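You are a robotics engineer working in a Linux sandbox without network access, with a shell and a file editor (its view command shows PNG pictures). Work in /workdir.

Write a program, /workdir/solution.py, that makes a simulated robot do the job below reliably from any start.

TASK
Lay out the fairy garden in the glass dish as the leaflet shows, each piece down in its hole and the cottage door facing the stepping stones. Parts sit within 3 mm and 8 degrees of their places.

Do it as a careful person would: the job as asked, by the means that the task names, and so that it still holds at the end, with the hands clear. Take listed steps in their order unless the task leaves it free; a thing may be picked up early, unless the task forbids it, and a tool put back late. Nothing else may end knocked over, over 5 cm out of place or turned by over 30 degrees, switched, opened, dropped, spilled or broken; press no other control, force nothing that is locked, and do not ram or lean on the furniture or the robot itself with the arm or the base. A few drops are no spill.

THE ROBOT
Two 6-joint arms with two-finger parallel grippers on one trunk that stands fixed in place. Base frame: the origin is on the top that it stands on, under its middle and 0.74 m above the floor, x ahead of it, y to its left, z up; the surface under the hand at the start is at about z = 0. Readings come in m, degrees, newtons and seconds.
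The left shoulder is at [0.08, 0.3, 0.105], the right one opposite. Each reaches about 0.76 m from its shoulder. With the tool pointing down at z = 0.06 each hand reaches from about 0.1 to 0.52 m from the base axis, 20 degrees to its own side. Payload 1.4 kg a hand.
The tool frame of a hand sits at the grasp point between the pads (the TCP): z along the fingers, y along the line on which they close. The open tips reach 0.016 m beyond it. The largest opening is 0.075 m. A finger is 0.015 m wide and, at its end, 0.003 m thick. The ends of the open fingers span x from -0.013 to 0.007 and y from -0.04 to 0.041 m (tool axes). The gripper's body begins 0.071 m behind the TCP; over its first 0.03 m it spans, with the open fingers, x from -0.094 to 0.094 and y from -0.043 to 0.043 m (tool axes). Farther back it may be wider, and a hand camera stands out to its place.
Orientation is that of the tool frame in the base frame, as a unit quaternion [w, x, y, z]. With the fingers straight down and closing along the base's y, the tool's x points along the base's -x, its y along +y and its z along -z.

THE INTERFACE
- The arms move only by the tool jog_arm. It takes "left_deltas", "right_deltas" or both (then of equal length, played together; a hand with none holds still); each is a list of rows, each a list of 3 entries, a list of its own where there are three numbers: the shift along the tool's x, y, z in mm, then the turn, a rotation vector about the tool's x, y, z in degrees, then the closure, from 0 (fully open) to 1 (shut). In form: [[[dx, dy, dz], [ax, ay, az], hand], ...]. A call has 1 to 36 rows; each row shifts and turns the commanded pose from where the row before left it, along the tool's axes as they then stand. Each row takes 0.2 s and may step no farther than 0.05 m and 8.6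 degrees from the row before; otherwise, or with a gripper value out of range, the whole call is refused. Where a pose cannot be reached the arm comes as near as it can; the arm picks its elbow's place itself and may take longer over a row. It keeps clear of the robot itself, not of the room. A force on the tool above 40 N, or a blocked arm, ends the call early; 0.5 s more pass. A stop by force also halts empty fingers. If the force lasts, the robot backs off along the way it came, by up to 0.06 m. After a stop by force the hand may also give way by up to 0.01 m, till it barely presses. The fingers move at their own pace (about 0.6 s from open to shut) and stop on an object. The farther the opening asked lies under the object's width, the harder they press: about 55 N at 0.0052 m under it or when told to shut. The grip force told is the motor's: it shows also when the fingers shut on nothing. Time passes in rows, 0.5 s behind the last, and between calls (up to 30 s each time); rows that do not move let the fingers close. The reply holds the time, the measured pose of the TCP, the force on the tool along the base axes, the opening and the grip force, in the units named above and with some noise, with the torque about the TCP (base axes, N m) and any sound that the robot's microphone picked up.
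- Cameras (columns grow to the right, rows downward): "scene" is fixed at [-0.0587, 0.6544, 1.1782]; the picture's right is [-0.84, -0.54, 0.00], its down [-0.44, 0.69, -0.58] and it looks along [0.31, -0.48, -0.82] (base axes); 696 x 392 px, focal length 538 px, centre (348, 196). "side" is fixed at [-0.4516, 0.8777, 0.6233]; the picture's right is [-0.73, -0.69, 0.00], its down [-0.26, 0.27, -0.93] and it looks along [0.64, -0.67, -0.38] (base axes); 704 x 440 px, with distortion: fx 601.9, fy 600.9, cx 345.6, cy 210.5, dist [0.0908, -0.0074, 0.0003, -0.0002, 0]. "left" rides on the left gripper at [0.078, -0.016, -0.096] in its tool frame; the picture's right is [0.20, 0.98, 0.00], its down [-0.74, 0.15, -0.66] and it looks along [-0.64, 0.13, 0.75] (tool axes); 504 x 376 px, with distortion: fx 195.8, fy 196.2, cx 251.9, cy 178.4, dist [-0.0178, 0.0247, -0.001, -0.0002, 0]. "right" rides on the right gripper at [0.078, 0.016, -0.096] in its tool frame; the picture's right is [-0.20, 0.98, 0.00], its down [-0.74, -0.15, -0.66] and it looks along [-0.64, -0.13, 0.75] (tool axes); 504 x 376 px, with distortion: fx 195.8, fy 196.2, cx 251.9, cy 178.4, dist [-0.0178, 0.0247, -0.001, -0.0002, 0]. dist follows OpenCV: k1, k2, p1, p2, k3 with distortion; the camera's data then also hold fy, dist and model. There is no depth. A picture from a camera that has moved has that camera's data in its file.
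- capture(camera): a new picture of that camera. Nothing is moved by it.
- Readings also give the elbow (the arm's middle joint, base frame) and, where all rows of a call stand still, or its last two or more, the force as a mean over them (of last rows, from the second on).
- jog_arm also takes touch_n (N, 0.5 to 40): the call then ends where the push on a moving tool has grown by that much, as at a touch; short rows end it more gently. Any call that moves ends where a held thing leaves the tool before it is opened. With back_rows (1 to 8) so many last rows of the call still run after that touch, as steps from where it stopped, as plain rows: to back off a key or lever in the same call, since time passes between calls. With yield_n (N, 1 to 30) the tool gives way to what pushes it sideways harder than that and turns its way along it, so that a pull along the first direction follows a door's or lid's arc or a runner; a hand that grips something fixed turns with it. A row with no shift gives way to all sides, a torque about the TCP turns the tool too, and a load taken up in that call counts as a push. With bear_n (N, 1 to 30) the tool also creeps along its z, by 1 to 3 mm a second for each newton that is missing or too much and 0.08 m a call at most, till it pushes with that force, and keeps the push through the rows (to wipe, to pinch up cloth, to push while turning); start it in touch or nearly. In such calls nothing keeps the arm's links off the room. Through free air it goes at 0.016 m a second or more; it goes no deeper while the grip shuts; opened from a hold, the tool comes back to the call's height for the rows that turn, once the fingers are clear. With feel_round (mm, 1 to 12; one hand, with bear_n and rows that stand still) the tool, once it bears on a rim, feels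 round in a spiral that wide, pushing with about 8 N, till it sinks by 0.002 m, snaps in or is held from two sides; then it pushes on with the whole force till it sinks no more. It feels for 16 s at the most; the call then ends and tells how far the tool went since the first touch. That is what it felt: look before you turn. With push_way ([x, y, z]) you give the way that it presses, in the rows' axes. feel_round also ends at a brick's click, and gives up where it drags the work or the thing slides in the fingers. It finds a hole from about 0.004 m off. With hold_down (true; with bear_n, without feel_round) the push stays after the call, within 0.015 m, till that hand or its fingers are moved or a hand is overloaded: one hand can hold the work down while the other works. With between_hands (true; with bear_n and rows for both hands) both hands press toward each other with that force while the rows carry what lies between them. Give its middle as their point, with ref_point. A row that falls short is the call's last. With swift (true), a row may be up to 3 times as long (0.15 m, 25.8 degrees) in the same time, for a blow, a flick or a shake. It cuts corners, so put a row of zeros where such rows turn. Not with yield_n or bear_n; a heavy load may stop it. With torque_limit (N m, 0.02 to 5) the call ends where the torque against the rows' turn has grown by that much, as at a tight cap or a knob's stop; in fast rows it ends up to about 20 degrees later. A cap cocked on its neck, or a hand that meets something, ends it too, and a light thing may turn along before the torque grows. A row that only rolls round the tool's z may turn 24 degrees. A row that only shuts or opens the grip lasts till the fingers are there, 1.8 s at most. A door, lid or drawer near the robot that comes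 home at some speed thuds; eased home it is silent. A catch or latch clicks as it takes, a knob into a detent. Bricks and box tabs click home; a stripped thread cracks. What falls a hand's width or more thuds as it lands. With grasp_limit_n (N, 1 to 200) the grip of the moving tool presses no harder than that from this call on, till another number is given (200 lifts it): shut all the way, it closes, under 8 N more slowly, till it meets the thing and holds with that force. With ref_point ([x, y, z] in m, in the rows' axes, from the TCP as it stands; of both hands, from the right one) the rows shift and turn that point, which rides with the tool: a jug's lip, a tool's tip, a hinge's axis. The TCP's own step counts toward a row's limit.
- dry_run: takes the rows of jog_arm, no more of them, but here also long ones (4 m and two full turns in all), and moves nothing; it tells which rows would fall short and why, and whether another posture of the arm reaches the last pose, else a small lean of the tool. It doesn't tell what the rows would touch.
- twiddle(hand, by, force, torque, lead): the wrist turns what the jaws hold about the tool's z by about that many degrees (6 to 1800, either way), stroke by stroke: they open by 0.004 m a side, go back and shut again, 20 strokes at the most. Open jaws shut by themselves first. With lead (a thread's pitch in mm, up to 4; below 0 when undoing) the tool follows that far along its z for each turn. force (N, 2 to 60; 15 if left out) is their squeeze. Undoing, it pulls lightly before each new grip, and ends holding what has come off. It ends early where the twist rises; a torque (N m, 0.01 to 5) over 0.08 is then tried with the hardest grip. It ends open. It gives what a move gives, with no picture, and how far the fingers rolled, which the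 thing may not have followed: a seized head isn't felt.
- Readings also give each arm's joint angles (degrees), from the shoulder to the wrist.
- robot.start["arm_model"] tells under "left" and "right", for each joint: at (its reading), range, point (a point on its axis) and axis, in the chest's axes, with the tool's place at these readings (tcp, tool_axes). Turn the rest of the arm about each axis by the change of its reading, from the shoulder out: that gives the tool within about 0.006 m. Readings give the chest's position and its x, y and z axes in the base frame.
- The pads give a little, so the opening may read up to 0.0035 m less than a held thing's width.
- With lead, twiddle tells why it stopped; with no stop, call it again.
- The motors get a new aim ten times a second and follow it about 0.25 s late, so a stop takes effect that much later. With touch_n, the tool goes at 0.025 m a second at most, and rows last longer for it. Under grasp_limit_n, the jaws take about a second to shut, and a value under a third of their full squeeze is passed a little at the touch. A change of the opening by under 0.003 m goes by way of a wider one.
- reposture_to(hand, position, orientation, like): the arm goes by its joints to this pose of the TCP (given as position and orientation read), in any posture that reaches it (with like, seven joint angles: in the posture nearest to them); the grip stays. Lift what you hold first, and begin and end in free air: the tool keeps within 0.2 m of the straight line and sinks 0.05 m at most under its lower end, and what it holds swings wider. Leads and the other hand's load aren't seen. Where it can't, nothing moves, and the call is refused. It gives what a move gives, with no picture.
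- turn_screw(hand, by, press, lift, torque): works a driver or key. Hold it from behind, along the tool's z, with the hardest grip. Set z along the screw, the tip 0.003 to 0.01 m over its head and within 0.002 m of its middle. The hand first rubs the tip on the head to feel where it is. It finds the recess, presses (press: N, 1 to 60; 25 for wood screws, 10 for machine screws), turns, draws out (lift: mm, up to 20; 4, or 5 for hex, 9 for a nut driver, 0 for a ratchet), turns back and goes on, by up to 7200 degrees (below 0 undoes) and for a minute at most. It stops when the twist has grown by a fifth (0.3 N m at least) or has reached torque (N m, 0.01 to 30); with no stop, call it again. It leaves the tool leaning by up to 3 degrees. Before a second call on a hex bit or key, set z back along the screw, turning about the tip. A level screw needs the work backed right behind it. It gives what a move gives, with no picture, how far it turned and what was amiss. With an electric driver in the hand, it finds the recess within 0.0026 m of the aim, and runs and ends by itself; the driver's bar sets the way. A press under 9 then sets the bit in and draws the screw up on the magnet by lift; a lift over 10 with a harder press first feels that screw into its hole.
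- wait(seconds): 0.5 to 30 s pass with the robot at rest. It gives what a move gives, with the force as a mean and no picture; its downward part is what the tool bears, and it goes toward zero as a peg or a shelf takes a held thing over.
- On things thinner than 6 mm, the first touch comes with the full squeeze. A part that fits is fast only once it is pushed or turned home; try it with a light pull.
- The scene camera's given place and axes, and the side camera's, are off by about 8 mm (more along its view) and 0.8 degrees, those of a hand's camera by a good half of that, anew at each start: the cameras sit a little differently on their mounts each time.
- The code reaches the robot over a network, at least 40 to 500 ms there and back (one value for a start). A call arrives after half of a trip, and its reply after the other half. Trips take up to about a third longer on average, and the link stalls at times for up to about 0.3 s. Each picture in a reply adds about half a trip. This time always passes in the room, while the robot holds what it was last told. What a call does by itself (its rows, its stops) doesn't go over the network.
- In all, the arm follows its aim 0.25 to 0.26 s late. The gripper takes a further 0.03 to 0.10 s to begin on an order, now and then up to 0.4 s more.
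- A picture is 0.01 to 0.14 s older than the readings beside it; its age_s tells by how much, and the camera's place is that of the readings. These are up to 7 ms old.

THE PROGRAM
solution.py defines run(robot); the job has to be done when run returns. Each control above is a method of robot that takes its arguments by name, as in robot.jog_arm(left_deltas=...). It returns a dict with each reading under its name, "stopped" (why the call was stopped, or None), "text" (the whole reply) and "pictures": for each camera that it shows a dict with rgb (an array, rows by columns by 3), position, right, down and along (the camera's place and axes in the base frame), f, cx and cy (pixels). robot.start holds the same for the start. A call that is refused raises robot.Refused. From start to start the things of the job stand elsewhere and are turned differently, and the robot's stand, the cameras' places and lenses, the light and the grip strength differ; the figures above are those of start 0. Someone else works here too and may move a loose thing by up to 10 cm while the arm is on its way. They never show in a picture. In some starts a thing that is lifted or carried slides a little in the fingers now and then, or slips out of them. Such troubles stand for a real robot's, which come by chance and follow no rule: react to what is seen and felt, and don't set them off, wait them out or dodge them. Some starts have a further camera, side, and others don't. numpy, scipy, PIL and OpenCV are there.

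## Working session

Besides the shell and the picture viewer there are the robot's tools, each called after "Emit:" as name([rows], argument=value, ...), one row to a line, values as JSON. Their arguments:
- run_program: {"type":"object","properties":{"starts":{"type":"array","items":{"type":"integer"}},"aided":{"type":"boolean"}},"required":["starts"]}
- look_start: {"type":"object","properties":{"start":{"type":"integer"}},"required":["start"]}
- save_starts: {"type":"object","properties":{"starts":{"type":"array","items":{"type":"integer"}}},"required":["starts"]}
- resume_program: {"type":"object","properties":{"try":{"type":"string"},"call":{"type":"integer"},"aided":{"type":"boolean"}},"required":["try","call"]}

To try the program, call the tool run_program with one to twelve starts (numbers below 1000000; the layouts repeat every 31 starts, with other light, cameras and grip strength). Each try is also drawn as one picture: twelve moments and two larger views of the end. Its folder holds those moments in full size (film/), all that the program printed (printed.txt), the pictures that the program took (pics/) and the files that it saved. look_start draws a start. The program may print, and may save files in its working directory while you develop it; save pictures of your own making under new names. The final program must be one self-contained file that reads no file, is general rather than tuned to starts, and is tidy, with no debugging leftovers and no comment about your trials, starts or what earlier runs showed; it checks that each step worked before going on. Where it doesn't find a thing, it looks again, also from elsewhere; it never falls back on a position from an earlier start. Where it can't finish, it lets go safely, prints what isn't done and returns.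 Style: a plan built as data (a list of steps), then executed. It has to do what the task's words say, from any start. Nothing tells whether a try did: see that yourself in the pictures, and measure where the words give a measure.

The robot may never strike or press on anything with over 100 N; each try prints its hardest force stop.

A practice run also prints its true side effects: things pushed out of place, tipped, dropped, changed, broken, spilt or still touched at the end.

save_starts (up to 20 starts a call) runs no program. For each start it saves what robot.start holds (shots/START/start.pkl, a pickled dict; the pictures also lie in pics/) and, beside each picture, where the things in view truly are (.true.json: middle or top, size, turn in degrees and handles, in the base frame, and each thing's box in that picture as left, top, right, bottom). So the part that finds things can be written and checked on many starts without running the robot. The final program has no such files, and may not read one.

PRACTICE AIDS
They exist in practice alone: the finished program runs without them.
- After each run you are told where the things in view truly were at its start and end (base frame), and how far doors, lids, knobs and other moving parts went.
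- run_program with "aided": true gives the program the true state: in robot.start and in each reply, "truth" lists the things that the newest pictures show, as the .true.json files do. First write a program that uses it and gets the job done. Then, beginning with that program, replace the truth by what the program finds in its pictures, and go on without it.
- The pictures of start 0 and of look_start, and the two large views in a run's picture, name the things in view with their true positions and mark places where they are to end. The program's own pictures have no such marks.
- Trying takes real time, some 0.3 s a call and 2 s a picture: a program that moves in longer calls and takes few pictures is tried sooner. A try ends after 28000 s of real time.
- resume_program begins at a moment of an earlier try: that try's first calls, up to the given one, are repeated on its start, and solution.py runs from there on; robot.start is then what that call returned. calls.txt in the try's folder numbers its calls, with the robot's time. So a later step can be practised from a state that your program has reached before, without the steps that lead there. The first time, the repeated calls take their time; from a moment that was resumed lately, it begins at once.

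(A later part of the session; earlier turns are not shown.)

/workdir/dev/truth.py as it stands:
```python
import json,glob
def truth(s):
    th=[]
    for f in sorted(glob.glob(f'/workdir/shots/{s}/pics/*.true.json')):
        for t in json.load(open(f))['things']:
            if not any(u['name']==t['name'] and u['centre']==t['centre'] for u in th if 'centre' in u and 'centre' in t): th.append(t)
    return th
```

```bash
cd /workdir; cat src/p8*.py
```

```text
# --------------------------------------------------------------------------------- skills

# Stances (swing, radius, height, tilt, roll) high above everything, from which a hand sees its side.
SURVEY = ((0, 0.2, 0.165, 2, 0), (-5, 0.25, 0.17, 5, 70), (35, 0.22, 0.165, 3, 100), (60, 0.2, 0.165, 2, 15),
          (75, 0.32, 0.21, 17, -15), (40, 0.3, 0.2, 12, 70), (30, 0.33, 0.21, 17, 10), (0, 0.33, 0.2, 15, -10),
          (-35, 0.33, 0.21, 17, 10), (-65, 0.2, 0.165, 2, 15), (-70, 0.3, 0.2, 12, -10), (-40, 0.3, 0.2, 12, -70),
          (0, 0.24, 0.17, 5, -100))
PARKED = (25, 0.22, 0.24, 20, 0)
# Points of the dish that the last check looks at, and from which side.
INSPECTION = ((-60, -20, 215), (-50, 10, 150), (0, -10, 270), (60, -20, 325), (50, 10, 30))
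# Where a piece is offered to its hole, one try after the other, in units of the hole's play.
OFFERS = np.vstack([np.zeros((3, 3)), ring(1.1, 0, count=3), -ring(1.1, 0, count=3), ring(2.1, 0, count=9)])


def persist(action, *arguments, tries=3):
    """Run an action until it ends without a setback; returns whether it did."""
    for _ in range(tries):
        try:
            action(*arguments)
            return True
        except Setback as setback:
            print(f"Setback: {setback}.")
    return False


class Gardener:
    """Carries out the steps of a plan with both hands."""

    def __init__(self, robot, plan):
        self.robot, self.plan = robot, plan
        self.world = World([step.piece for step in plan])
        self.hands = [Hand(robot, self.world, side) for side in SHOULDER]
        self.cameras = {name: Frame(self.world.belief, None, camera_pose(data), spread(0.5, 0.5, 7, 7))
                        for name, data in robot.start["pictures"].items() if name not in SHOULDER}
        self.surveys = 0
        self.route = None  # that of the piece taken last
        self.retry = False  # whether a failed delivery may be tried again with the same grasp

    def terrain(self, *without):
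        return Terrain(self.world, without)

    def park(self, busy=None):
        for hand in self.hands:
            parked = hand.stance(*PARKED)
            if hand is not busy and abs(hand.aim - parked).max() > DEG:
                hand.travel(parked, self.terrain())

    # --- looking

    def overview(self):
        return [Picture(self.robot.capture(camera=name)["pictures"][name], camera) for name, camera in self.cameras.items()]

    def survey(self):
        """Look over the whole table, from other stances each time."""
        for hand in self.hands:
            hand.drive(hand.aloft(hand.joints, 0.17), hand.stance(*PARKED))
        pictures = self.overview()
        variation = np.array([8, 0, 0, 0, 20]) * np.sin(2 * self.surveys)
        self.surveys += 1
        for hand in self.hands:
            for stance in SURVEY:
                hand.drive(*[hand.stance(*(stance + variation))] * 2)
                pictures.append(hand.look())
                hand.see_fingers(pictures[-1])
            hand.drive(hand.stance(*PARKED))
        self.world.take_stock(pictures, FOUND)
        self.world.map_clutter(pictures)

    def views(self, point, bearings, distance, hands):
        """Pictures of a point from about these sides, by whichever hand gets there best; none where no hand does."""
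        for bearing in bearings:
            terrain = self.terrain()
            (cost, joints), hand = min(((hand.vantage(point, bearing, distance, terrain), hand) for hand in hands),
                                       key=lambda option: option[0][0])
            if np.isfinite(cost):
                self.park(hand)
                if persist(hand.travel, joints, terrain, tries=1):
                    yield hand.look()

    def search(self, thing):
        """Look for a thing round its last place, and then everywhere."""
        print(f"Looking for the {thing.name}.")
        if thing.ever_seen:
            bearings = (np.array([180, 90, 270, 0]) + 35 * len(thing.false_leads[1:])) * DEG
            pictures = list(self.views(thing.centre, bearings, 0.24, self.hands))
            self.park()
            self.world.take_stock(pictures + self.overview(), SURE)
        if not thing.known and self.surveys < 8:
            self.survey()
        log("  searched", thing.name, thing.known, versus(thing))  # DEV

    # --- taking

    @staticmethod
    def above(hand, pose, heights=(0.065, 0.05, 0.04, 0.03)):
        """Joints straight above a pose, at the first of the heights that is within reach."""
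        options = hand.tool.joints_for(raised(pose, np.array(heights)))
        return options[np.argmax(np.minimum(joint_room(options), 3 * DEG) + 0.1 * np.minimum(options[:, 2], 36 * DEG))]

    def sight(self, hand, piece):
        """Look at the piece that the hand is about to take, and at its neighbours.

        If a search has already confirmed it after a miss, the fingers will tell whether it is there.
        """
        picture, before = hand.look(), piece.pose
        score = self.world.observe(picture, piece)
        log("  sight", piece.name, score, change(before, piece.pose) / spread(1, 1, 1, 1), versus(piece))  # DEV
        if (score or 0) < FOUND and not piece.misses_at(piece.pose):
            piece.call_in_question()
            raise Setback(f"the {piece.name} is not where it was")
        self.world.review(picture, piece.centre, [piece])
        if not near(before, piece.pose, 9 * MM, 12 * DEG):
            raise Setback(f"the {piece.name} stands otherwise than it seemed")

    def fetch(self, piece, route):
        hand, hold = route.hand, inverse(piece.pose) @ route.pose
        self.park(hand)
        hand.travel(self.above(hand, route.pose), self.terrain(), open_for(route.width))
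        self.sight(hand, piece)
        hand.hover(raised(piece.pose @ hold, 20 * MM), PAD, 3 * MM)
        self.sight(hand, piece)
        hand.hover(raised(piece.pose @ hold, 7 * MM), PAD, 1.2 * MM)
        level = (piece.pose @ hold)[Z, 3]
        hand.sink(level, 8 * MM)
        log("   down", change(hand.pose, piece.pose @ hold) / spread(1, 1, 1, 1), versus(piece))  # DEV
        if hand.pose[Z, 3] > level + 4 * MM:
            raise hand.balk(hand.pose, f"does not get down to the {piece.name}")
        hand.relax()
        hand.jaws(0)
        if not max(route.width - 6 * MM, 1.5 * MM) < hand.width < route.width + 4 * MM:
            log("   width", hand.width / MM)  # DEV
            hand.jaws(open_for(route.width))
            piece.call_in_question()
            raise hand.balk(hand.pose, f"did not close on the {piece.name}")
        piece.put(between_pads(inverse(hand.pose) @ piece.pose, hold), piece.freedom * 0, hand.tool)
        piece.loosen(np.array([1 * DEG, 2 * DEG, 0.7 * DEG * bool(piece.kind.yaws), 1 * MM, 0.6 * MM, 0.8 * MM]))
        hand.load, hand.grip = piece, hand.width
        self.route, self.retry = route._replace(pose=hand.pose), True
        log("   held", hand.width / MM, change(inverse(hold), piece.local) / spread(1, 1, 1, 1), versus(piece))  # DEV
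        hand.rise(34 * MM)

    # --- placing

    def watch(self, hand, piece, goal):
        """Look at a held piece and at what it is to go into."""
        picture = hand.look()
        before = piece.local  # DEV
        piece.loosen(0.1 * piece.freedom)
        held = self.world.observe(picture, piece)
        base = self.world.observe(picture, goal.base) if goal.base else None
        if goal.base in self.world.pieces:
            self.world.observe(picture, self.world.dish, still=True, weight=0.3)
        self.world.review(picture, piece.centre, [piece, goal.base])
        log("  watch", np.array([held, base], float) * 100, change(before, piece.local) / spread(1, 1, 1, 1), versus(piece, goal.base))  # DEV
        if base is not None and base < MISSING:
            goal.base.known = False
            raise Setback(f"the {goal.base.name} is not where it was")

    def bring(self, hand, piece, goal):
        """Carry a held piece over its goal; returns the goal, turned the way that suits the hand."""
        for _ in range(3):
            terrain = self.terrain()
            poses, costs = releases(hand, piece.kind, inverse(piece.local)[None], hand.width, goal, terrain)
            if not np.isfinite(costs.min()):
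                raise Setback(f"the {piece.name} can't be set down the way it is held")
            planned = poses[costs.argmin(), 0]
            goal = goal._replace(local=goal.local @ inverse(goal_pose(goal)) @ planned @ piece.local)
            hand.travel(self.above(hand, raised(planned, goal.depth), (0.03, 0.022, 0.016, 0.012)), terrain)
            self.watch(hand, piece, goal)
            if near(planned, goal_pose(goal) @ inverse(piece.local), 8 * MM, 5 * DEG):
                return goal
        raise Setback(f"the {piece.name} keeps shifting in the fingers")

    def insert(self, hand, piece, goal):
        """Offer a held piece to its hole until it sinks in, and push it home; returns the goal as it was met."""
        def target(height):
            return shift(offer + (goal.depth + height) * UP) @ goal_pose(goal) @ inverse(piece.local)

        play = 1.1 * MM if piece.name == "chimney" else 2 * MM
        landings = [0.0]
        goal = self.bring(hand, piece, goal)
        for count, offer in enumerate(OFFERS * play):
            if count < 3 or count % 2:
                planned = target(6 * MM)
                hand.hover(planned, origin(piece.local), 3 * MM)
                self.watch(hand, piece, goal)
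                if not near(planned, target(6 * MM), 8 * MM, 5 * DEG):
                    goal = self.bring(hand, piece, goal)
            hand.hover(target(4 * MM), origin(piece.local), 0.45 * play)
            rim, surface = target(0)[Z, 3], np.median(landings)
            reach = min(goal.depth, apply(target(-goal.depth), TIPS)[:, Z].min() - goal_pose(goal)[Z, 3])
            for _ in range(2):
                hand.sink(rim - goal.depth - 12 * MM, 8 * MM)
                sunk = rim + surface - hand.pose[Z, 3]
                log("   landed", count, "%.1f of %.1f" % (sunk / MM, reach / MM), change(piece.pose, goal_pose(goal)) / spread(1, 1, 1, 1), hand.force, versus(piece, goal.base))  # DEV
                if goal.depth == 0 or sunk > max(0.6 * reach, 2 * MM):
                    return goal
                if sunk < 2.5 * MM:
                    break
            landings.append(hand.pose[Z, 3] - rim)
            hand.rise(14 * MM + max(sunk, 0))
        raise hand.balk(hand.pose, f"does not get the {piece.name} into its hole")

    def let_go(self, hand):
        hand.relax()
        terrain = self.terrain()
        openings = [min(hand.width + extra * MM, WIDE_OPEN) for extra in (24, 16, 10, 6)]
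        rooms = [min(hand.room(hand.joints[None], terrain, opening, laden=False)[0], 3) for opening in openings]
        hand.load.put(hand.pose @ hand.load.local, spread(2, 3, 2, 2))
        hand.load = None
        hand.jaws(openings[np.argmax(rooms)])

    def verify(self, hand, piece):
        """Look at a piece that the hand has set down; at one in its seat, from two sides."""
        side = np.cross(origin(hand.camera.pose) - piece.centre, UP)
        side *= np.sign(side @ -self.world.dish.pose[:3, Y])
        bearings = [np.arctan2(side[Y], side[X])] if piece.seat else []
        scores = []
        for picture in itertools.chain([hand.look()], self.views(piece.centre, bearings, 0.17, [hand])):
            self.world.observe(picture, self.world.dish)
            scores.append(self.world.observe(picture, piece))
            log("  verify", scores[-1], piece.home, change(piece.seat.local, piece.local) / spread(1, 1, 1, 1) if piece.seat else "", versus(piece, piece.parent))  # DEV
        piece.known = min((score for score in scores if score is not None), default=0) >= FOUND

    def deliver(self, hand, goal):
        piece = hand.load
        try:
            goal = self.insert(hand, piece, goal)
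            self.let_go(hand)
        finally:
            # Whether let go or slipped out, a piece that left the hand over its goal is first sought there.
            if not hand.load and length((piece.centre - piece.centre_at(goal_pose(goal)))[:2]) < 0.015:
                known = piece.known
                doubt = spread(1, 1.2, 0.8, 0.8) if goal.name else IN_SLOT if goal.base else spread(0.05, 3, 1.5, 0.1)
                piece.put(goal.local, doubt, goal.base, goal if goal.name else None)
                piece.known = known
        hand.rise(45 * MM)
        self.verify(hand, piece)

    def stopovers(self, piece):
        """Places where a piece can stand and wait for a new grasp."""
        if piece.name != "fence":
            return free_places(piece, self.terrain(piece), np.eye(4))
        holder = self.world.holder
        return [Goal(None, holder, slot, 9 * MM) for slot in HOLDER_SLOTS
                if holder.known and not self.world.taken(piece, holder.pose @ slot)]

    def put_aside(self, hand):
        """Stand a held piece on a free place, or else leave it where it was taken."""
        piece, terrain = hand.load, self.terrain()
        goals = self.stopovers(piece)
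        costs = [releases(hand, piece.kind, inverse(piece.local)[None], hand.width, goal, terrain)[1].min()
                 + 10 * length(origin(goal_pose(goal)) - piece.centre) for goal in goals]
        if np.isfinite(costs).any():
            persist(self.deliver, hand, goals[np.argmin(costs)], tries=1)
        if hand.load:
            hand.travel(self.above(hand, self.route.pose), terrain)
            hand.hover(raised(self.route.pose, 12 * MM), PAD, 2 * MM)
            hand.sink(self.route.pose[Z, 3], 6 * MM)
            self.let_go(hand)
            piece.known = False
            hand.rise(45 * MM)

    # --- steps

    def goal_of(self, step):
        if step.seat in HOLES:
            x, y, depth = HOLES[step.seat][:3]
            return Goal(step.seat, self.world.dish, shift(np.array([x, y, SOIL - depth]) * MM), depth * MM)
        name, height, depth = MOUNTS[step.seat]
        base = next(piece for piece in self.world.pieces if piece.name == name)
        return Goal(step.seat, base, shift(height * MM * UP), depth * MM)

    def piece_for(self, step):
        """The piece that a step is about; of twins, the one on the same side as the step's hole."""
        pieces = [piece for piece in self.world.pieces if piece.name == step.piece]
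        seated = {piece.seat.name: piece for piece in pieces if piece.seat}
        if step.seat in seated:
            return seated[step.seat]
        loose = sorted((piece for piece in pieces if not piece.seat), key=lambda piece: piece.centre[Y])
        steps = sorted((other for other in self.plan if other.piece == step.piece and other.seat not in seated),
                       key=lambda other: goal_pose(self.goal_of(other))[Y, 3])
        return loose[steps.index(step)]

    def done(self, step):
        return self.piece_for(step).home

    def next_move(self, piece, goal):
        """What to move next, and how: the piece itself, or another that keeps the hands from it."""
        in_the_way = self.world.riders(piece)[-1:]
        if not in_the_way:
            route = plan_route(self.hands, piece, goal, self.terrain(piece), self.stopovers)
            if route.hand:
                return piece, route
            crowd = [other for other in self.world.pieces
                     if other.known and not other.home and 0 < length(other.centre - piece.centre) < 0.12]
            if crowd and plan_route(self.hands, piece, goal, self.terrain(piece, *crowd), self.stopovers).hand:
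                in_the_way = sorted(crowd, key=lambda other: length(other.centre - piece.centre))
        for other in in_the_way:
            places = [place for place in self.stopovers(other) if length(origin(goal_pose(place)) - piece.centre) > 0.125]
            routes = [route for route in direct_routes(self.hands, other.kind, other.pose, places, self.terrain(other)) if route.hand]
            if routes:
                return other, min(routes, key=lambda route: route.cost)
        piece.call_in_question()
        raise Setback(f"no hand can take the {piece.name} where it lies")

    def advance(self, piece, goal):
        """Take a piece one leg of the way to its goal."""
        for thing in (self.world.dish, *self.world.pieces):
            needed = thing in (piece, goal.base, self.world.dish)
            if not thing.known and (needed or self.surveys < 3):
                self.search(thing)
            if needed and not thing.known:
                raise Setback(f"the {thing.name} is nowhere to be seen")
        if self.route and self.route.hand.load:
            if self.retry:
                self.retry = False
                self.deliver(self.route.hand, self.route.goal)
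            else:
                self.put_aside(self.route.hand)
        elif not piece.home:
            piece, route = self.next_move(piece, goal)
            log("ROUTE", piece.name, route.hand.side, "cost %.1f tilt %.0f width %.0f" % (route.cost, np.arccos(-route.pose[2, 2] * .99999) / DEG, route.width / MM), route.goal.name, route.hand.tool.joints_for(route.pose) / DEG)  # DEV
            self.fetch(piece, route)
            self.deliver(route.hand, route.goal)

    def place(self, step):
        """Carry out a step, unless it is done or what it builds on is not."""
        piece, goal = self.piece_for(step), self.goal_of(step)
        for _ in range(12):
            if piece.home or goal.base in self.world.pieces and goal.base.known and not goal.base.home:
                return
            persist(self.advance, piece, goal, tries=1)

    def inspect(self):
        """Look at the whole garden from several sides."""
        dish, seen = self.world.dish, set()
        seated = [piece for piece in self.world.pieces if piece.seat]
        for x, y, bearing in INSPECTION if seated else ():
            point = apply(dish.pose, np.array([[x, y, SOIL + 15]]) * MM)[0]
            for picture in self.views(point, [np.arctan2(dish.pose[Y, X], dish.pose[X, X]) + bearing * DEG], 0.19, self.hands):
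                self.world.observe(picture, dish)
                seen.update(piece for piece in seated
                            if length(piece.centre - point) < 0.1 and (self.world.observe(picture, piece) or 0) >= FOUND)
        for piece in seated:
            piece.known = piece in seen
            log("  inspect", piece.name, piece.home, change(piece.seat.local, piece.local) / spread(1, 1, 1, 1), versus(piece, piece.parent))  # DEV

    def withdraw(self):
        """Set down whatever is still held and take the hands clear."""
        for hand in self.hands:
            if hand.load:
                self.put_aside(hand)
        self.park()
```

```bash
cd /workdir; cat src/p9*.py; cat src/p5*.py
```

```text
# ----------------------------------------------------------------------------------- plan

Step = namedtuple("Step", "piece seat")
PLAN = [
    Step("pond", "pond"),
    Step("stone", "door stone"),
    Step("stone", "gate stone"),
    Step("cottage", "cottage"),
    Step("roof", "cottage top"),
    Step("chimney", "roof peg"),
    Step("yellow toadstool", "right toadstool"),
    Step("red toadstool", "left toadstool"),
    Step("red toadstool", "front toadstool"),
    Step("fern", "left fern"),
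    Step("fern", "right fern"),
    Step("moss", "moss"),
    Step("fence", "left fence"),
    Step("fence", "right fence"),
]


def run(robot):
    gardener = Gardener(robot, PLAN)
    persist(gardener.survey)
    work(gardener)  # DEV
def work(gardener):  # DEV
    for _ in range(3):
        for step in PLAN:
            gardener.place(step)
        persist(gardener.inspect)
        if all(map(gardener.done, PLAN)):
            break
    persist(gardener.withdraw)
    for step in PLAN:
        if not gardener.done(step):
            print(f"Not done: the {step.piece} is not in its place ({step.seat}).")
# ----------------------------------------------------------------------------- the world

CELL = 4 * MM
TABLE = np.stack(np.meshgrid(np.arange(-0.08, 0.72, CELL), np.arange(-0.8, 1.02, CELL), [0], indexing="ij"), -1)[:, :, 0]
IN_REACH = (TABLE[..., X] > -0.03) & (length(abs(TABLE[..., :2]) - SHOULDER["left"][:2]) < 0.72)
# Scores of a fit: under MISSING a thing is not there, from FOUND on it is, and from SURE on beyond doubt.
MISSING, FOUND, SURE = 0.12, 0.25, 0.42
IN_SLOT = spread(0.5, 1.2, 0.8, 0.2)
Verdict = namedtuple("Verdict", "score evidence pose")


class Thing(Frame):
    """A thing on the table. It is `known` while its place is, and has a `seat` once it is set into its hole."""

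    def __init__(self, belief, name):
        super().__init__(belief, None, np.eye(4), np.zeros(6))
        self.name, self.kind, self.shape = name, KINDS[name], KINDS[name].shape
        self.known, self.ever_seen, self.seat = False, False, None
        self.false_leads = []

    @property
    def centre(self):
        return self.centre_at(self.pose)

    def centre_at(self, pose):
        return apply(pose, self.shape.centre[None])[0]

    @property
    def tilt(self):
        return np.arccos(np.clip(self.pose[Z, Z], -1, 1))

    @property
    def held(self):
        return isinstance(self.parent, Tool)

    @property
    def home(self):
        """Whether it stands straight and all the way down in its seat."""
        if not (self.known and self.seat):
            return False
        miss = change(self.seat.local, self.local) / min(self.shape.rough, 1.5)
        return (length(miss[:2]) < 6 * DEG and (abs(miss[Z]) < 7 * DEG or not self.kind.yaws)
                and length(miss[3:5]) < 4 * MM and miss[5] < min(0.5 * self.seat.depth, 5 * MM))

    @property
    def freedom(self):
        """How far it may have shifted between two looks, in its parent's axes."""
        spin, lean = bool(self.kind.yaws), 8 / self.shape.rough
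        if self.held:
            return np.array([0.4 * lean * DEG, lean * DEG, 3 * DEG * spin, 3 * MM, 0.3 * MM, 4 * MM])
        if self.seat:
            return spread(lean, 3 * spin, 1.5, 3)
        if self.parent:
            return spread(0, 0, 3, 0)
        if self.tilt > 2 * DEG or self.pose[Z, 3] > 0.03:
            return spread(8, 8, 5, 1.5)
        return spread(0, spin * 0.2 / self.shape.radius, 5, 0)

    def gap(self, points):
        """About how far each point lies outside the thing."""
        local = apply(inverse(self.pose), points)
        return np.min([(local @ solid.planes[:, :3].T + solid.planes[:, 3]).max(1) for solid in self.shape.solids], 0)

    def slack(self, pose):
        """How far a resting pose that was guessed from a mosaic may be off."""
        across = 4 + 40 * self.shape.radius
        if pose[Z, 3] > 0.04:
            return spread(8, 10, across, 4)
        if pose[Z, Z] < 0.99:
            return spread(8, 10, across, 1)
        return spread(0.05, 7 if self.kind.yaws else 0, across, 0.1)

    def misses_at(self, pose):
        """How often it was sought in vain at that pose."""
        return sum(length(self.centre_at(pose) - lead) < 0.015 for lead in self.false_leads)

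    def suspicion(self, pose):
        """What to take off the score of a find. Many pale things pass for a stone, above all for one on its side."""
        return 0.07 * self.misses_at(pose) + 0.1 * (self.name == "stone") * (1 + (pose[Z, Z] < 0.9))

    def call_in_question(self):
        self.known = False
        self.false_leads.append(self.centre)

    def put(self, pose, deviations, parent=None, seat=None):
        self.parent, self.local, self.seat = parent, pose, seat
        self.known = self.ever_seen = True
        if self.name in PLANTS:
            self.shape = plant_shape(self.name, seat.depth / MM if seat else 0)
        self.loosen(deviations, keep=0)


class World:
    """All that the robot knows of the table, and how it learns more from pictures."""

    def __init__(self, names):
        self.belief = Belief()
        self.dish, self.holder = Thing(self.belief, "dish"), Thing(self.belief, "holder")
        self.leaflets = [Thing(self.belief, "leaflet") for _ in range(2)]
        self.pieces = [Thing(self.belief, name) for name in sorted(names, key=list(KINDS).index)]
        self.things = [self.dish, self.holder, *self.leaflets, *self.pieces]
        self.clutter = np.zeros(TABLE.shape[:2], bool)

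    def others(self, thing):
        return [other for other in self.things if other.known and other is not thing]

    def riders(self, piece):
        """The pieces that sit on a piece, from the bottom up."""
        return [rider for other in self.pieces if other.parent is piece for rider in (other, *self.riders(other))]

    def blockers(self, picture, thing, pose):
        """The things that may hide a thing at that pose."""
        sight = thing.centre_at(pose) - picture.eye
        hiding = []
        for other in self.others(thing):
            offset = other.centre - picture.eye
            aside = offset - sight * np.clip(offset @ sight / (sight @ sight), 0, 1)
            if length(aside) < other.shape.radius + thing.shape.radius:
                hiding.append((other.shape, other.pose))
        return hiding

    def support(self, points, thing):
        """Height of the surface on which a piece would stand at these points."""
        height = np.zeros(points.shape[:-1])
        for base in (self.holder, self.dish):
            if base.known and thing in self.pieces:
                size = base.shape.corners.max(0)
                height[(abs(apply(inverse(base.pose), points))[..., :2] < size[:2]).all(-1)] = size[Z]
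        return height

    def observe(self, picture, thing, still=False, weight=1.0):
        """Look for a thing about where it is believed to be, and learn from it if it shows.

        Unless it is taken to be `still`, a shifted pose competes with the believed one.
        Returns the score of the fit, or None if the thing is out of sight.
        """
        picture.refresh()
        if thing is self.dish:
            thing.shape = dish_shape(frozenset(piece.seat.name for piece in self.pieces if piece.seat))
        jacobian, doubt = self.belief.relation(thing, picture.camera)
        loose = jacobian[:, thing.slots] * thing.freedom
        wide = doubt + loose @ loose.T
        blockers = self.blockers(picture, thing, thing.pose)
        fit = picture.match(thing.shape, thing.pose, doubt, blockers)
        if fit is None or fit.shown < (0.06 if thing is self.dish else 0.25):
            return None
        if not still and fit.shown > 0.25:
            other = picture.match(thing.shape, thing.pose, wide, blockers)
            fit = other if other and other.evidence > 1.12 * fit.evidence else fit
        if fit.score >= FOUND:
            information, pull = (weight * part for part in tempered(fit, picture, thing.shape))
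            shifted = surprise(doubt, information, pull) > surprise(wide, information, pull) + 4
            if shifted and (weight < 1 or not still): log("    shifted", thing.name, surprise(doubt, information, pull) - surprise(wide, information, pull), weight, change(thing.pose, fit.pose) / spread(1, 1, 1, 1))  # DEV
            if shifted and not still:
                thing.loosen(thing.freedom)
            if not shifted or weight == 1:
                self.belief.correct(jacobian, information, pull)
                if thing.name == "cottage":
                    self.check_facing(picture, thing, blockers)
        return fit.score

    def review(self, picture, centre, skip):
        """Take the pieces round a point as landmarks; those that are plainly gone are no longer known."""
        for piece in self.pieces:
            if piece.known and piece not in skip and length(piece.centre - centre) < 0.13:
                score = self.observe(picture, piece, still=True, weight=0.3)
                if score is not None and score < MISSING and not piece.seat and self.share(picture, piece, piece.pose) > 0.9:
                    log("    gone", piece.name, score, versus(piece))  # DEV
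                    piece.known = False

    @staticmethod
    def check_facing(picture, cottage, blockers):
        """Turn the cottage round in the belief, if a picture shows wall in place of its door or a door on its back."""
        door = subset(cottage.shape.spots, cottage.shape.spots.paint == PAINT_INDEX["blue"])
        for angle in (0, np.pi):
            pose = cottage.pose @ turn(Z, angle)
            points = apply(pose, door.point)
            head_on = unit(picture.eye - points[0]) @ pose[:3, :3] @ door.face[0]
            if head_on * picture.scale(points[0]) > 280 and picture.sees(points, blockers).mean() > 0.7:
                blue, cream = (picture.sample(picture.paint(paint), picture.project(points)).mean()
                               for paint in ("blue", "cream"))
                if blue > 25 if angle else blue < 5 and cream > 40:
                    log("    flipped", blue, cream)  # DEV
                    cottage.local = cottage.local @ turn(Z, np.pi)
                return

    def share(self, picture, thing, pose):
        """How much of a thing at that pose is in a picture's sight."""
        points = apply(pose, thing.shape.spots.point[::3])
        return picture.sees(points, self.blockers(picture, thing, pose)).mean() if picture.sees(points).any() else 0.0

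    def views(self, pictures, thing, pose):
        """The pictures that should show a thing at that pose, the best first."""
        rated = []
        for picture in pictures:
            size = picture.scale(origin(pose))
            share = self.share(picture, thing, pose) if size * thing.shape.radius > 5 and size > 280 else 0
            rated += [(size * share ** 2, picture)] * int(share > 0.35)
        return [picture for _, picture in sorted(rated, key=lambda pair: -pair[0])]

    @staticmethod
    def mosaic(pictures, paint, heights):
        """A map of the table: how much of a paint the pictures show at these heights."""
        points = (TABLE + np.multiply.outer(heights, UP)).astype(np.float32)
        total, weights = 0.0, 0.02
        for picture in pictures:
            pixels = picture.project(points)
            weight = picture.sample(picture.clear, pixels) * np.minimum(picture.scale(points) / 600, 1) ** 3
            total = total + weight * picture.sample(picture.paint(paint), pixels) / 100
            weights = weights + weight
        return (total / weights).astype(np.float32)

    def guesses(self, pictures, thing, rest):
        """Where a mosaic suggests the thing, resting that way: a list of poses for each spot."""
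        paint, height, size = thing.kind.mark
        rest = raised(rest, -apply(rest, thing.shape.corners)[:, Z].min())
        mark = apply(rest, UP[None] * height * MM)[0]
        floor = self.support(TABLE, thing)
        mosaic = self.mosaic(pictures, paint, floor + mark[Z])
        for other in self.others(thing):
            if other.name == "leaflet" or other.kind.mark[0] == paint:
                cv2.fillConvexPoly(mosaic, cv2.convexHull(cell_of(apply(other.pose, other.shape.corners))[:, ::-1].copy()), 0)
        if np.isscalar(size):
            inner, outer = (cv2.GaussianBlur(mosaic, (0, 0), k * size * MM / CELL) for k in (0.55, 1.3))
            merit, facing = inner - outer, 0 * mosaic
            yaws = np.arange(0, 360, 20) if rest[Z, Z] < 0.99 else np.arange(0, 360 / len(thing.kind.yaws), 18) if thing.kind.yaws else [0]
        else:
            angles = np.arange(-90, 90, 5) if len(size) == 2 else np.arange(-20, 21, 4)
            merits = np.array([cv2.filter2D(mosaic, -1, stencil(size, angle), borderType=cv2.BORDER_CONSTANT) for angle in angles])
            merit, facing, yaws = merits.max(0), angles[merits.argmax(0)], [0, 180][:len(size)]
        peaks = np.argwhere((merit == cv2.dilate(merit, np.ones((7, 7)))) & (merit > max(0.03, 0.3 * merit[IN_REACH].max())) & IN_REACH)
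        peaks = sorted(map(tuple, peaks), key=lambda peak: -merit[peak])[:10 if paint == "light" else 4]
        return [shift(TABLE[peak] + floor[peak] * UP) @ turn(Z, (facing[peak] + np.array(yaws)) * DEG)
                @ shift(mark * (-1, -1, 0)) @ rest for peak in peaks]

    def weigh(self, pictures, thing, poses):
        """The best of the poses at one spot, and how well the pictures agree on it."""
        views = self.views(pictures, thing, poses[0])[:4]
        if not views:
            return Verdict(0.0, 0.0, poses[0])
        blockers = [self.blockers(view, thing, poses[0]) for view in views]
        doubts = [self.belief.relation(view.camera, self.dish if self.dish.known else None, origin(poses[0]))[1] for view in views]
        slack = np.diag(thing.slack(poses[0]) ** 2)

        def promise(pose):
            return sum(max([merit for merit, _ in view.scan(thing.shape, pose, doubt + slack, hiding)], default=0)
                       for view, doubt, hiding in list(zip(views, doubts, blockers))[:2])

        results = []
        for pose in sorted(poses, key=promise)[-3:] if len(poses) > 3 else poses:
            scores, left = [], slack
            for view, doubt, hiding in zip(views, doubts, blockers):
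                fit = view.match(thing.shape, pose, doubt + left, hiding)
                scores.append(fit[:2] if fit else (0.0, 0.0))
                if fit and fit.score > FOUND:
                    information, pull = tempered(fit, view, thing.shape)
                    gain = left @ np.linalg.inv(np.eye(6) + information @ (doubt + left))
                    pose, left = nudged(pose, gain @ pull), left - gain @ information @ left
            results.append(Verdict(*np.mean(sorted(scores)[-3:], 0) * (1 - 0.3 / len(views) ** 2), pose))
        return max(results, key=lambda verdict: verdict.evidence)

    def find(self, pictures, thing, least, fallen):
        """Search the pictures for a thing, wherever it may be."""
        rests = [turn(X, x * DEG) @ turn(Y, y * DEG) for x, y in ((0, 0), *(thing.kind.tips if fallen else ()))]
        found = [self.weigh(pictures, thing, poses) for rest in rests for poses in self.guesses(pictures, thing, rest)]
        found = [verdict._replace(score=verdict.score - thing.suspicion(verdict.pose)) for verdict in found]
        found = [verdict for verdict in found if verdict.score >= least
                 and not self.taken(thing, verdict.pose) and self.steady(thing, verdict.pose)]
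        log("find", thing.name, [(round(float(s), 2), round(float(e), 2), *(origin(p) * 1000).round().astype(int).tolist(), int(np.arccos(min(p[2, 2], 1)) / DEG)) for s, e, p in sorted(found, key=lambda r: -r[0])[:4]])  # DEV
        if not found:
            return

        # The spot is the likeliest one near where the thing was; a thing mostly stands upright.
        def likelihood(verdict):
            away = length(thing.centre_at(verdict.pose) - (thing if thing.ever_seen else self.dish).centre)
            return verdict.score - 0.2 * away - 0.05 * (verdict.pose[Z, Z] < 0.9)

        spot = thing.centre_at(max(found, key=likelihood).pose)
        there = [verdict for verdict in found if length(thing.centre_at(verdict.pose) - spot) < 0.03]
        pose = max(there, key=lambda verdict: verdict.evidence * (1.15 if verdict.pose[Z, Z] > 0.999 else 1)).pose
        thing.put(pose, thing.slack(pose))
        self.study(pictures, thing)

    def taken(self, thing, pose):
        """Whether a piece at that pose would run into something else."""
        centre = thing.centre_at(pose)
        return thing in self.pieces and any(
            length(other.centre - centre) < 0.5 * (other.shape.radius + thing.shape.radius) if other in self.pieces
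            else other.gap(centre[None])[0] < (5 * MM if other in self.leaflets else -6 * MM)
            for other in self.others(thing))

    def steady(self, thing, pose):
        """Whether a thing could rest like that, by itself or leaning on another."""
        corners = apply(pose, thing.shape.corners)
        feet = corners[corners[:, Z] < corners[:, Z].min() + 5 * MM, :2].astype(np.float32)
        centre = thing.centre_at(pose)[:2]
        return (cv2.pointPolygonTest(cv2.convexHull(feet / MM), tuple(centre / MM), True) > -1.5
                or any(other.gap(corners).min() < 5 * MM for other in self.others(thing)))

    def study(self, pictures, thing):
        """Learn a thing's pose from pictures in which it stood still; returns the best score."""
        scores = [self.observe(picture, thing, still=True) for picture in self.views(pictures, thing, thing.pose)[:10]]
        return max(filter(None, scores), default=0)

    def find_fence(self, pictures, fence):
        """Look for a fence in the holder's slots."""
        for slot in HOLDER_SLOTS if self.holder.known else ():
            pose = self.holder.pose @ slot
            if not self.taken(fence, pose) and self.stands_at(pictures, fence, pose, FOUND):
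                fence.put(slot, IN_SLOT, self.holder)
                self.study(pictures, fence)
                return

    def stands_at(self, pictures, thing, pose, least):
        verdict = self.weigh(pictures, thing, [pose])
        log("    stands", thing.name, verdict.score, (origin(verdict.pose) - origin(pose)) / MM)  # DEV
        return verdict.score >= least and length(origin(verdict.pose) - origin(pose)) < 7 * MM

    def take_stock(self, pictures, least):
        """Find all that is not known: where it was, else standing, else fallen over."""
        for fallen in (False, True):
            for thing in self.things:
                if thing.known or fallen and not thing.kind.tips:
                    continue
                for picture in pictures:
                    picture.refresh()
                if thing.seat and self.stands_at(pictures, thing, thing.pose, FOUND):
                    thing.known = True
                    for picture in self.views(pictures, thing, thing.pose)[:3]:
                        self.observe(picture, thing)
                elif thing.name == "fence":
                    self.find_fence(pictures, thing)
                if not thing.known:
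                    top_heavy = "toadstool" in thing.name
                    self.find(pictures, thing, least, fallen or top_heavy or thing.ever_seen)

    def map_clutter(self, pictures):
        """Note the wooden things that are no part of this job."""
        wood = self.mosaic(pictures, "wood", np.full(TABLE.shape[:2], 22 * MM))
        for thing in self.others(None):
            outline = cv2.convexHull(cell_of(apply(thing.pose, thing.shape.corners))[:, ::-1].copy())
            cv2.fillConvexPoly(wood, outline, 0)
            cv2.polylines(wood, [outline], True, 0, 5)
        solid = cv2.morphologyEx((cv2.GaussianBlur(wood, (0, 0), 2) > 0.35).astype(np.uint8), cv2.MORPH_CLOSE, np.ones((9, 9)))
        self.clutter = cv2.morphologyEx(solid, cv2.MORPH_OPEN, np.ones((7, 7))) > 0


def cell_of(points, cell=CELL):
    return ((points[..., :2] - TABLE[0, 0, :2]) / cell).round().astype(np.int32)


@lru_cache(maxsize=None)
def stencil(size, angle):
    """A filter for a rectangle with these half sides, or for the foot of a sheet that wide."""
    reach = np.arange(-60, 61) * CELL
    x, y, _ = apply(turn(Z, -angle * DEG), grid(reach, reach, [0])).T.reshape(3, len(reach), -1) / MM
    if len(size) == 2:
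        outside = np.maximum(abs(x) - size[0], abs(y) - size[1])
    else:
        outside = np.where(x < 60, np.maximum(-x, abs(y) - size[0]), np.inf)
    inner, border = outside < 0, (outside > 0) & (outside < 30)
    return (inner / inner.sum() - border / border.sum()).astype(np.float32)


def tempered(fit, picture, shape):
    """A fit's information, less what blur and the model's own faults take from it."""
    centre = apply(fit.pose, shape.centre[None])[0]
    sight, scale = centre - picture.eye, picture.scale(centre)
    size = shape.radius * scale / shape.rough
    noise = block_diag(np.eye(3) * (0.4 / size) ** 2,
                       np.eye(3) * (0.2 * shape.rough / scale) ** 2 + np.outer(sight, sight) * (0.25 / size) ** 2)
    shrink = np.linalg.inv(np.eye(6) + fit.information @ noise)
    return shrink @ fit.information, shrink @ fit.pull


def surprise(doubt, information, pull):
    """The negative log likelihood of a measurement under a prior, but for a constant."""
    widening = np.eye(6) + information @ doubt
    return 0.5 * (np.linalg.slogdet(widening)[1] - pull @ doubt @ np.linalg.solve(widening, pull))
```

```bash
cd /workdir; cat src/p1*.py; cat dev/ed.py; cat dev/feas.py; cat dev/e4.py; cat dev/sv.py; ls runs | tail -12; ls tmp/*.pkl
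```

```text
"""Lay out the fairy garden in the glass dish, step by step as the leaflet shows.

The hand cameras find every thing by matching a solid model of it. One Kalman filter holds
the places of the things together with the errors of the arms and cameras, so each picture
also calibrates the robot. PLAN, at the end of the file, lists the steps.
"""
import itertools
from collections import namedtuple
from functools import cached_property, lru_cache

import cv2
import numpy as np
from scipy.linalg import block_diag
from scipy.spatial import ConvexHull
from scipy.spatial.transform import Rotation

MM = 0.001
DEG = np.pi / 180
X, Y, Z = range(3)
UP = np.array([0.0, 0.0, 1.0])


# ----------------------------------------------------------------------------- geometry
# Poses are 4x4 matrices; most helpers also take stacks of them. A small change of a pose
# is six numbers: a turn about its own origin, then a shift, both in its parent's axes.

def shift(offset):
    offset = np.asarray(offset, float)
    pose = np.zeros(offset.shape[:-1] + (4, 4)) + np.eye(4)
    pose[..., :3, 3] = offset
    return pose


def turn(axis, angle):
    angle = np.asarray(angle, float)
    i, j = (axis + 1) % 3, (axis + 2) % 3
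    pose = np.zeros(angle.shape + (4, 4)) + np.eye(4)
    pose[..., i, i] = pose[..., j, j] = np.cos(angle)
    pose[..., j, i] = np.sin(angle)
    pose[..., i, j] = -pose[..., j, i]
    return pose


def origin(pose):
    return pose[..., :3, 3]


def raised(pose, height):
    return shift(np.multiply.outer(height, UP)) @ pose


def inverse(pose):
    result = np.zeros_like(pose)
    result[..., :3, :3] = np.swapaxes(pose[..., :3, :3], -1, -2)
    result[..., :3, 3] = -np.einsum("...ji,...j->...i", pose[..., :3, :3], origin(pose))
    result[..., 3, 3] = 1
    return result


def apply(pose, points):
    """Points (n x 3) of a pose's frame, in its parent's frame."""
    return points @ np.swapaxes(pose[..., :3, :3], -1, -2) + origin(pose)[..., None, :]


def nudged(pose, step):
    step = np.asarray(step, float)
    result = shift(origin(pose) + step[..., 3:])
    result[..., :3, :3] = Rotation.from_rotvec(step[..., :3]).as_matrix() @ pose[..., :3, :3]
    return result


def change(start, end):
    """The step that nudges one pose into another."""
    rotation = Rotation.from_matrix(end[..., :3, :3] @ np.swapaxes(start[..., :3, :3], -1, -2))
    return np.concatenate([rotation.as_rotvec(), origin(end) - origin(start)], -1)


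def near(pose, other, distance, angle):
    step = change(pose, other)
    return (length(step[..., 3:]) < distance) & (length(step[..., :3]) < angle)


def adjoint(pose):
    rotation = pose[:3, :3]
    x, y, z = origin(pose)
    result = np.zeros((6, 6))
    result[:3, :3] = result[3:, 3:] = rotation
    result[3:, :3] = np.array([[0, -z, y], [z, 0, -x], [-y, x, 0]]) @ rotation
    return result


def length(vector):
    return np.sqrt(np.square(vector).sum(-1))


def unit(vector):
    return vector / np.maximum(length(vector), 1e-12)[..., None]


def spread(tilt, yaw, across, height):
    """Standard deviations of a pose, from degrees and millimetres."""
    return np.array([tilt * DEG, tilt * DEG, yaw * DEG, across * MM, across * MM, height * MM])


def grid(*axes):
    """Every combination of the given values, one to a row."""
    return np.stack(np.meshgrid(*axes, indexing="ij"), -1).reshape(-1, len(axes)).astype(float)


# --------------------------------------------------------------------------- kinematics

SHOULDER = {"left": np.array([0.06, 0.3, 0.105]), "right": np.array([0.06, -0.3, 0.105])}
JOINT_AXES = (Z, Y, Y, Y, X, Z)
JOINT_STEPS = shift([(0, 0, 0), (0.02, 0, 0), (0, 0, 0.264), (-0.06, 0, 0.245), (0, 0, 0.074), (0, 0, 0)])
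WRIST_TO_TOOL = np.array([0.044, 0, 0.1663])
JOINT_LOW = np.array([-148, -88, 24, -88, -88, -118]) * DEG
JOINT_HIGH = np.array([148, 118, 175, 88, 88, 118]) * DEG
LINK_MASSES = np.array([0, 1.3, 1.0, 0.45, 0.4, 0.7])
LINK_CENTRES = shift([(0, 0, 0), (0, 0, 0.13), (-0.05, 0, 0.12), (-0.04, 0, 0.06), (0, 0, 0.01), (0.015, 0, 0.08)])


def link_poses(joints):
    """Poses of the six links and of the tool, from the shoulder."""
    poses, pose = [], np.eye(4)
    for k, axis in enumerate(JOINT_AXES):
        pose = pose @ JOINT_STEPS[k] @ turn(axis, joints[..., k])
        poses.append(pose)
    return poses + [pose @ shift(WRIST_TO_TOOL)]


def joint_angles(tool):
    """Joint angles for a tool pose given from the shoulder. Where it is too far, the elbow is just past its limit."""
    wrist = origin(tool) - tool[..., :3, :3] @ WRIST_TO_TOOL
    swing = np.arctan2(wrist[..., Y], wrist[..., X])
    local = turn(Z, -swing) @ tool
    lean = -np.arcsin(np.clip(local[..., Y, Z], -1, 1))
    pitch = np.arctan2(local[..., X, Z], local[..., Z, Z]) % (2 * np.pi)
    rest = turn(X, -lean) @ turn(Y, -pitch) @ local
    roll = np.arctan2(rest[..., Y, X], rest[..., X, X])
    out = length(wrist[..., :2]) - 0.02 - 0.074 * np.sin(pitch)
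    up = wrist[..., Z] - 0.074 * np.cos(pitch)
    upper, fore = 0.264, np.hypot(0.245, 0.06)
    cosine = (out ** 2 + up ** 2 - upper ** 2 - fore ** 2) / (2 * upper * fore)
    bend = np.arccos(np.clip(cosine, -1, np.cos(10 * DEG)))
    lift = np.arctan2(out, up) - np.arctan2(fore * np.sin(bend), upper + fore * np.cos(bend))
    elbow = bend + np.arctan2(0.06, 0.245)
    return np.stack([swing, lift, elbow, pitch - lift - elbow, lean, roll], -1)


def gravity_torques(joints):
    links = link_poses(joints)
    torques, mass, moment = [], 0.0, 0.0
    for k in reversed(range(6)):
        mass += LINK_MASSES[k]
        moment = moment + LINK_MASSES[k] * origin(links[k] @ LINK_CENTRES[k])
        lever, axis = moment - mass * origin(links[k]), links[k][..., :3, JOINT_AXES[k]]
        torques.append(9.8 * (lever[..., X] * axis[..., Y] - lever[..., Y] * axis[..., X]))
    return np.stack(torques[::-1], -1)


def joint_room(joints):
    """How far the tightest joint is from its limit; negative where out of reach."""
    return np.minimum(joints - JOINT_LOW, JOINT_HIGH - joints).min(-1)
def sub(f,a,b,n=1):
    f=find(f);s=open(f).read();assert a in s,(f,a);assert n==0 or s.count(a)==1,('many',a);open(f,'w').write(s.replace(a,b))
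def between(f,a,b,new):
    f=find(f);s=open(f).read();i=s.index(a);j=s.index(b,i+1) if b else len(s);open(f,'w').write(s[:i]+new+s[j:])
def find(f):
    import glob
    return f if '/' in f else glob.glob(f'/workdir/src/{f}_*.py')[0]
from sv import *
from truth import truth
class R: pass
SE=[('pond','pond'),('stone','door stone'),('stone','gate stone'),('cottage','cottage'),('roof',0),('chimney',1),('yellow toadstool','right toadstool'),('red toadstool','left toadstool'),('red toadstool','front toadstool'),('fern','left fern'),('fern','right fern'),('moss','moss'),('fence','left fence'),('fence','right fence')]
def setup(s):
    r=R();r.start=pickle.load(open(f'/workdir/shots/{s}/start.pkl','rb'));W=World(NAMES);H=[Hand(r,W,h) for h in SHOULDER];tr=truth(s);t0=time.time()
    F=[t for t in tr if t['name']=='picket fence']
    for th in W.things:
        c=[u for u in tr if u['name']==TN.get(th.name,th.name)]
        if c: u=c[0];tr.remove(u);T=shift(u['centre'])@turn(Z,u['yaw']*DEG)@turn(Y,u['tilt']*DEG)@shift(-th.shape.centre);th.put(raised(T,u['foot_top_z'][0]-apply(T,th.shape.corners)[:,2].min()),np.zeros(6))
    if len(F)==2:
        a,b=sorted([np.array(f['centre']) for f in F],key=lambda c:-c[1]);d=unit(b-a);W.holder.put(shift((a-.05*d)*(1,1,0))@turn(Z,np.arctan2(d[1],d[0])),np.zeros(6))
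    g=[t for t in tr if t['name']=='glass tube'];o=[];done={}
    if g: c=g[0]['centre'];W.leaflets[0].put(shift([c[0]+.103,c[1]+.497,0]),np.zeros(6));W.clutter|=(abs(TABLE[...,0]-c[0])<.035)&(TABLE[...,1]<c[1]+.025)
    return r,W,H
def plan_all(r,W,H,s):
    t0=time.time();G=Gardener(r,PLAN);G.world=W;G.hands=H;o=[]
    for st in PLAN:
        p,goal=G.piece_for(st),G.goal_of(st);txt=p.name[:3]+':'
        if not p.known: o.append(txt+'?');p.put(goal.local,np.zeros(6),goal.base,goal);continue
        for k in range(6):
            try: q,ro=G.next_move(p,goal)
            except Setback: txt+='FAIL';break
            txt+=(q.name[:3] if q is not p else '')+f"{ro.hand.side[0]}{np.arccos(-ro.pose[2,2]*.99999)/DEG:.0f}"+(f"w{ro.width/MM:.0f}" if abs(ro.width/MM-q.kind.grips[0].width)>.1 else '')+f"({ro.cost:.0f})";q.put(goal_pose(ro.goal),np.zeros(6))
            if ro.goal is goal: break
        p.put(goal.local,np.zeros(6),goal.base,goal)
        if k or 'FAIL' in txt or ro.cost>5: o.append(txt)
    print(s,round(time.time()-t0),'s',' '.join(o),flush=True)
if __name__=='__main__':
  for s in sys.argv[1:]:
    if '_' in s:
        W,P,tr=load(s);W.take_stock(P,FOUND);W.map_clutter(P);r=R();r.start=next(tape(s))[2];H=[Hand(r,W,h) for h in SHOULDER]
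        for h,t in zip(H,[f for f in W.belief.frames if isinstance(f,Tool)]): h.tool=t
        plan_all(r,W,H,s)
    else: plan_all(*setup(int(s)),s)
from feas import *
r,W,H=setup(5);p=[p for p in W.pieces if p.name=='chimney'][0];h=H[1];T=Terrain(W,[p]);grip=p.kind.grips[0]
for op,ht,dx,lean in((31,14,0,0),(24,14,0,0),(24,17,0,0),(24,17,3,0),(31,17,3,0),(31,14,0,15),(31,14,0,-15),(24,17,0,15),(24,17,0,-15),(24,17,0,-8)):
  pit=np.arange(-40,41,5);holds=shift(ht*MM*UP)@turn(X,lean*DEG)@turn(Y,np.pi+pit*DEG)@shift(-PAD-(dx*MM,0,0));P=(alike(p.kind,p.pose)[:,None]@holds).reshape(-1,4,4)
  J=[h.tool.joints_for(raised(P,z)) for z in (0,.02,.04)];C=np.array([h.clearance(j,op*MM) for j in J]).T*1000;R=np.array([joint_room(j) for j in J]).T/DEG
  ok=np.flatnonzero(R.min(1)>1)
  for k in ok[np.argsort(-C[ok].min(1))][:2]: print(op,ht,dx,lean,'|',pit[k%len(pit)],(J[0][k]/DEG).round(),C[k].round(),R[k].round())
from core import *
from rec import tape
NAMES=['pond','stone','stone','cottage','roof','chimney','yellow toadstool','red toadstool','red toadstool','fern','fern','moss','fence','fence']
TN={'pond':'toy pond','stone':'stepping stone','cottage':'toy cottage','roof':'cottage roof','chimney':'chimney pot','fern':'button fern','moss':'moss plug','fence':'picket fence','dish':'planting dish','holder':'ornament holder','leaflet':'fairy garden leaflet'}
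def load(run,stop=46):
    W=World(NAMES);B=W.belief;T={h:Tool(B,h) for h in SHOULDER};C={h:Frame(B,T[h],mount(h),spread(.3,.3,4,4)) for h in T};P=[];tr=[]
    for i,(n,k,r) in enumerate(tape(run)):
        if i>stop: break
        tr+=r.get('truth',[])
        if n=='capture':
            h=k['camera'];p=r['pictures'][h]
            P.append(Picture(p,C[h],joint_angles(shift(-SHOULDER[h])@camT(p)@inverse(mount(h))),fingers_shape(75)) if h in T else Picture(p,Frame(B,None,camT(p),spread(.5,.5,7,7))))
    for h in T:
        for p in [p for p in P if p.camera is C[h]][:3]:
            p.refresh();A,S=B.relation(T[h],C[h]);f=p.match(p.fingers,T[h].pose,S);B.correct(A,*tempered(f,p,p.fingers))
    return W,P,tr
if __name__=='__main__':
  for run in sys.argv[1:]:
    t=time.time();W,P,tr=load(run);W.take_stock(P,FOUND);W.map_clutter(P);o=[]
    for th in W.things:
        c=[u for u in tr if u['name']==TN.get(th.name,th.name)]
        if not th.known: o.append(th.name+' LOST')
        elif c: u=min(c,key=lambda u:length(th.centre-u['centre']));o.append(f"{th.name[:5]} {((th.centre-u['centre'])*1000).round().astype(int)}"+(f" y{(np.arctan2(th.pose[1,0],th.pose[0,0])/DEG-u['yaw']+90)%360-90:.0f}" if th.kind.yaws else '')+(f" t{th.tilt/DEG:.0f}/{u['tilt']}" if u['tilt'] or th.tilt>.1 else ''))
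    print(run,round(time.time()-t),'s',' | '.join(o))
018_start4
018_start5
019_start4
019_start5
020_start1
020_start10
020_start2
020_start26
020_start5
020_start6
020_start8
020_start9
tmp/D.pkl
tmp/H.pkl
tmp/M.pkl
tmp/V.pkl
tmp/V2.pkl
tmp/ck_011_start3_121.pkl
tmp/ck_011_start3_218.pkl
tmp/ck_011_start3_727.pkl
tmp/ds_016_start0.pkl
tmp/ds_016_start2.pkl
tmp/ds_016_start3.pkl
tmp/ds_016_start4.pkl
tmp/ds_016_start5.pkl
tmp/ds_016_start7.pkl
tmp/ds_018_start19.pkl
tmp/ds_018_start2.pkl
tmp/ds_018_start22.pkl
tmp/ds_018_start26.pkl
tmp/ds_018_start3.pkl
tmp/ds_018_start30.pkl
tmp/ds_018_start4.pkl
tmp/ds_018_start5.pkl
tmp/ds_020_start1.pkl
tmp/ds_020_start10.pkl
tmp/ds_020_start26.pkl
tmp/ds_020_start5.pkl
tmp/ds_020_start6.pkl
tmp/ds_020_start8.pkl
tmp/ds_020_start9.pkl
tmp/ser.pkl
```

```bash
cd /workdir; cp -r src tmp/src_020; cd dev; cat > lay.py <<'E'
from truth import truth
import numpy as np
for s in range(31):
    tr=truth(s);d={}
    for t in tr: d.setdefault(t['name'],[]).append(t)
    f=lambda n:' '.join(f"({t['centre'][0]*1000:.0f},{t['centre'][1]*1000:.0f})" for t in d.get(n,[]))
    kit=[t for t in tr if t['name'] in('toy pond','stepping stone','toy cottage','cottage roof','chimney pot','button fern','moss plug','picket fence','planting dish','red toadstool','yellow toadstool')]
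    print(s,'dish',f('planting dish'),[round(t['yaw']) for t in d.get('planting dish',[])],'ymax %.0f'%(1000*max(t['centre'][1] for t in kit)),'chim',f('chimney pot'),'stones',f('stepping stone'),'pond',f('toy pond'))
E
python lay.py
```

```text
0 dish (330,-23) [-88] ymax 336 chim (513,-253) stones (407,240) (522,336) pond (418,305)
1 dish (131,536) [171] ymax 879 chim (161,-27) stones (299,845) (244,795) pond (341,720)
2 dish (275,-15) [-83] ymax 369 chim (282,-304) stones (559,302) (435,-44) pond (359,191)
3 dish (281,-6) [-83] ymax 394 chim (304,-192) stones (433,28) (497,370) pond (454,275)
4 dish (320,141) [-87] ymax 563 chim (215,-32) stones (460,136) (160,93) pond (307,447)
5 dish (255,100) [-90] ymax 453 chim (108,-370) stones (148,336) (255,440) pond (406,207)
6 dish (305,100) [-90] ymax 480 chim (443,5) stones (365,288) (431,374) pond (269,371)
7 dish (256,-56) [153] ymax 280 chim (200,-229) stones (258,124) (434,124) pond (275,187)
8 dish (258,-38) [-9] ymax 268 chim (303,-209) stones (438,232) (281,187) pond (299,123)
9 dish (261,-81) [89] ymax 292 chim (219,-257) stones (151,162) (239,136) pond (139,224)
10 dish (307,5) [-174] ymax 342 chim (222,-173) stones (377,148) (150,199) pond (216,203)
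11 dish (315,145) [-85] ymax 469 chim (434,-37) stones (447,212) (238,344) pond (246,425)
12 dish (305,-50) [-90] ymax 281 chim (304,-340) stones (507,281) (443,98) pond (158,188)
13 dish (255,100) [-90] ymax 476 chim  stones (116,147) (489,476) pond (277,403)
14 dish (305,200) [-90] ymax 528 chim (236,-47) stones (501,466) (419,495) pond (368,427)
15 dish (327,-32) [-14] ymax 359 chim (318,-198) stones (416,265) (234,125) pond (123,112)
16 dish (316,-6) [-91] ymax 300 chim (151,-422) stones (238,300) (503,277) pond (322,187)
17 dish (314,129) [-94] ymax 500 chim (210,-380) stones (422,434) (279,410) pond (72,169)
18 dish (303,-84) [-89] ymax 233 chim (185,-506) stones (370,184) (96,-62) pond (176,208)
19 dish (317,218) [-85] ymax 543 chim (140,61) stones (354,413) (121,143) pond (355,515)
20 dish (210,18) [69] ymax 389 chim (296,-332) stones (380,-13) (320,389) pond (547,347)
21 dish (255,100) [-90] ymax 411 chim (118,-2) stones (82,71) (305,281) pond (311,410)
22 dish (333,209) [-94] ymax 598 chim (240,-53) stones (501,393) (179,245) pond (425,438)
23 dish (289,431) [10] ymax 723 chim (400,-6) stones (358,626) (173,701) pond (302,723)
24 dish (315,477) [-179] ymax 805 chim (324,280) stones (194,805) (344,797) pond (91,582)
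25 dish (338,-3) [-96] ymax 335 chim (138,-33) stones (165,30) (340,177) pond (141,220)
26 dish (287,90) [90] ymax 506 chim (330,-178) stones (460,342) (323,398) pond (232,346)
27 dish (260,-56) [-179] ymax 273 chim (203,-302) stones (301,91) (233,201) pond (438,40)
28 dish (291,84) [-89] ymax 501 chim (54,-94) stones (338,332) (406,282) pond (476,501)
29 dish (287,109) [-91] ymax 494 chim (146,119) stones (369,494) (152,397) pond (134,459)
30 dish (340,-16) [-85] ymax 381 chim (229,-234) stones (430,160) (173,27) pond (406,381)
```

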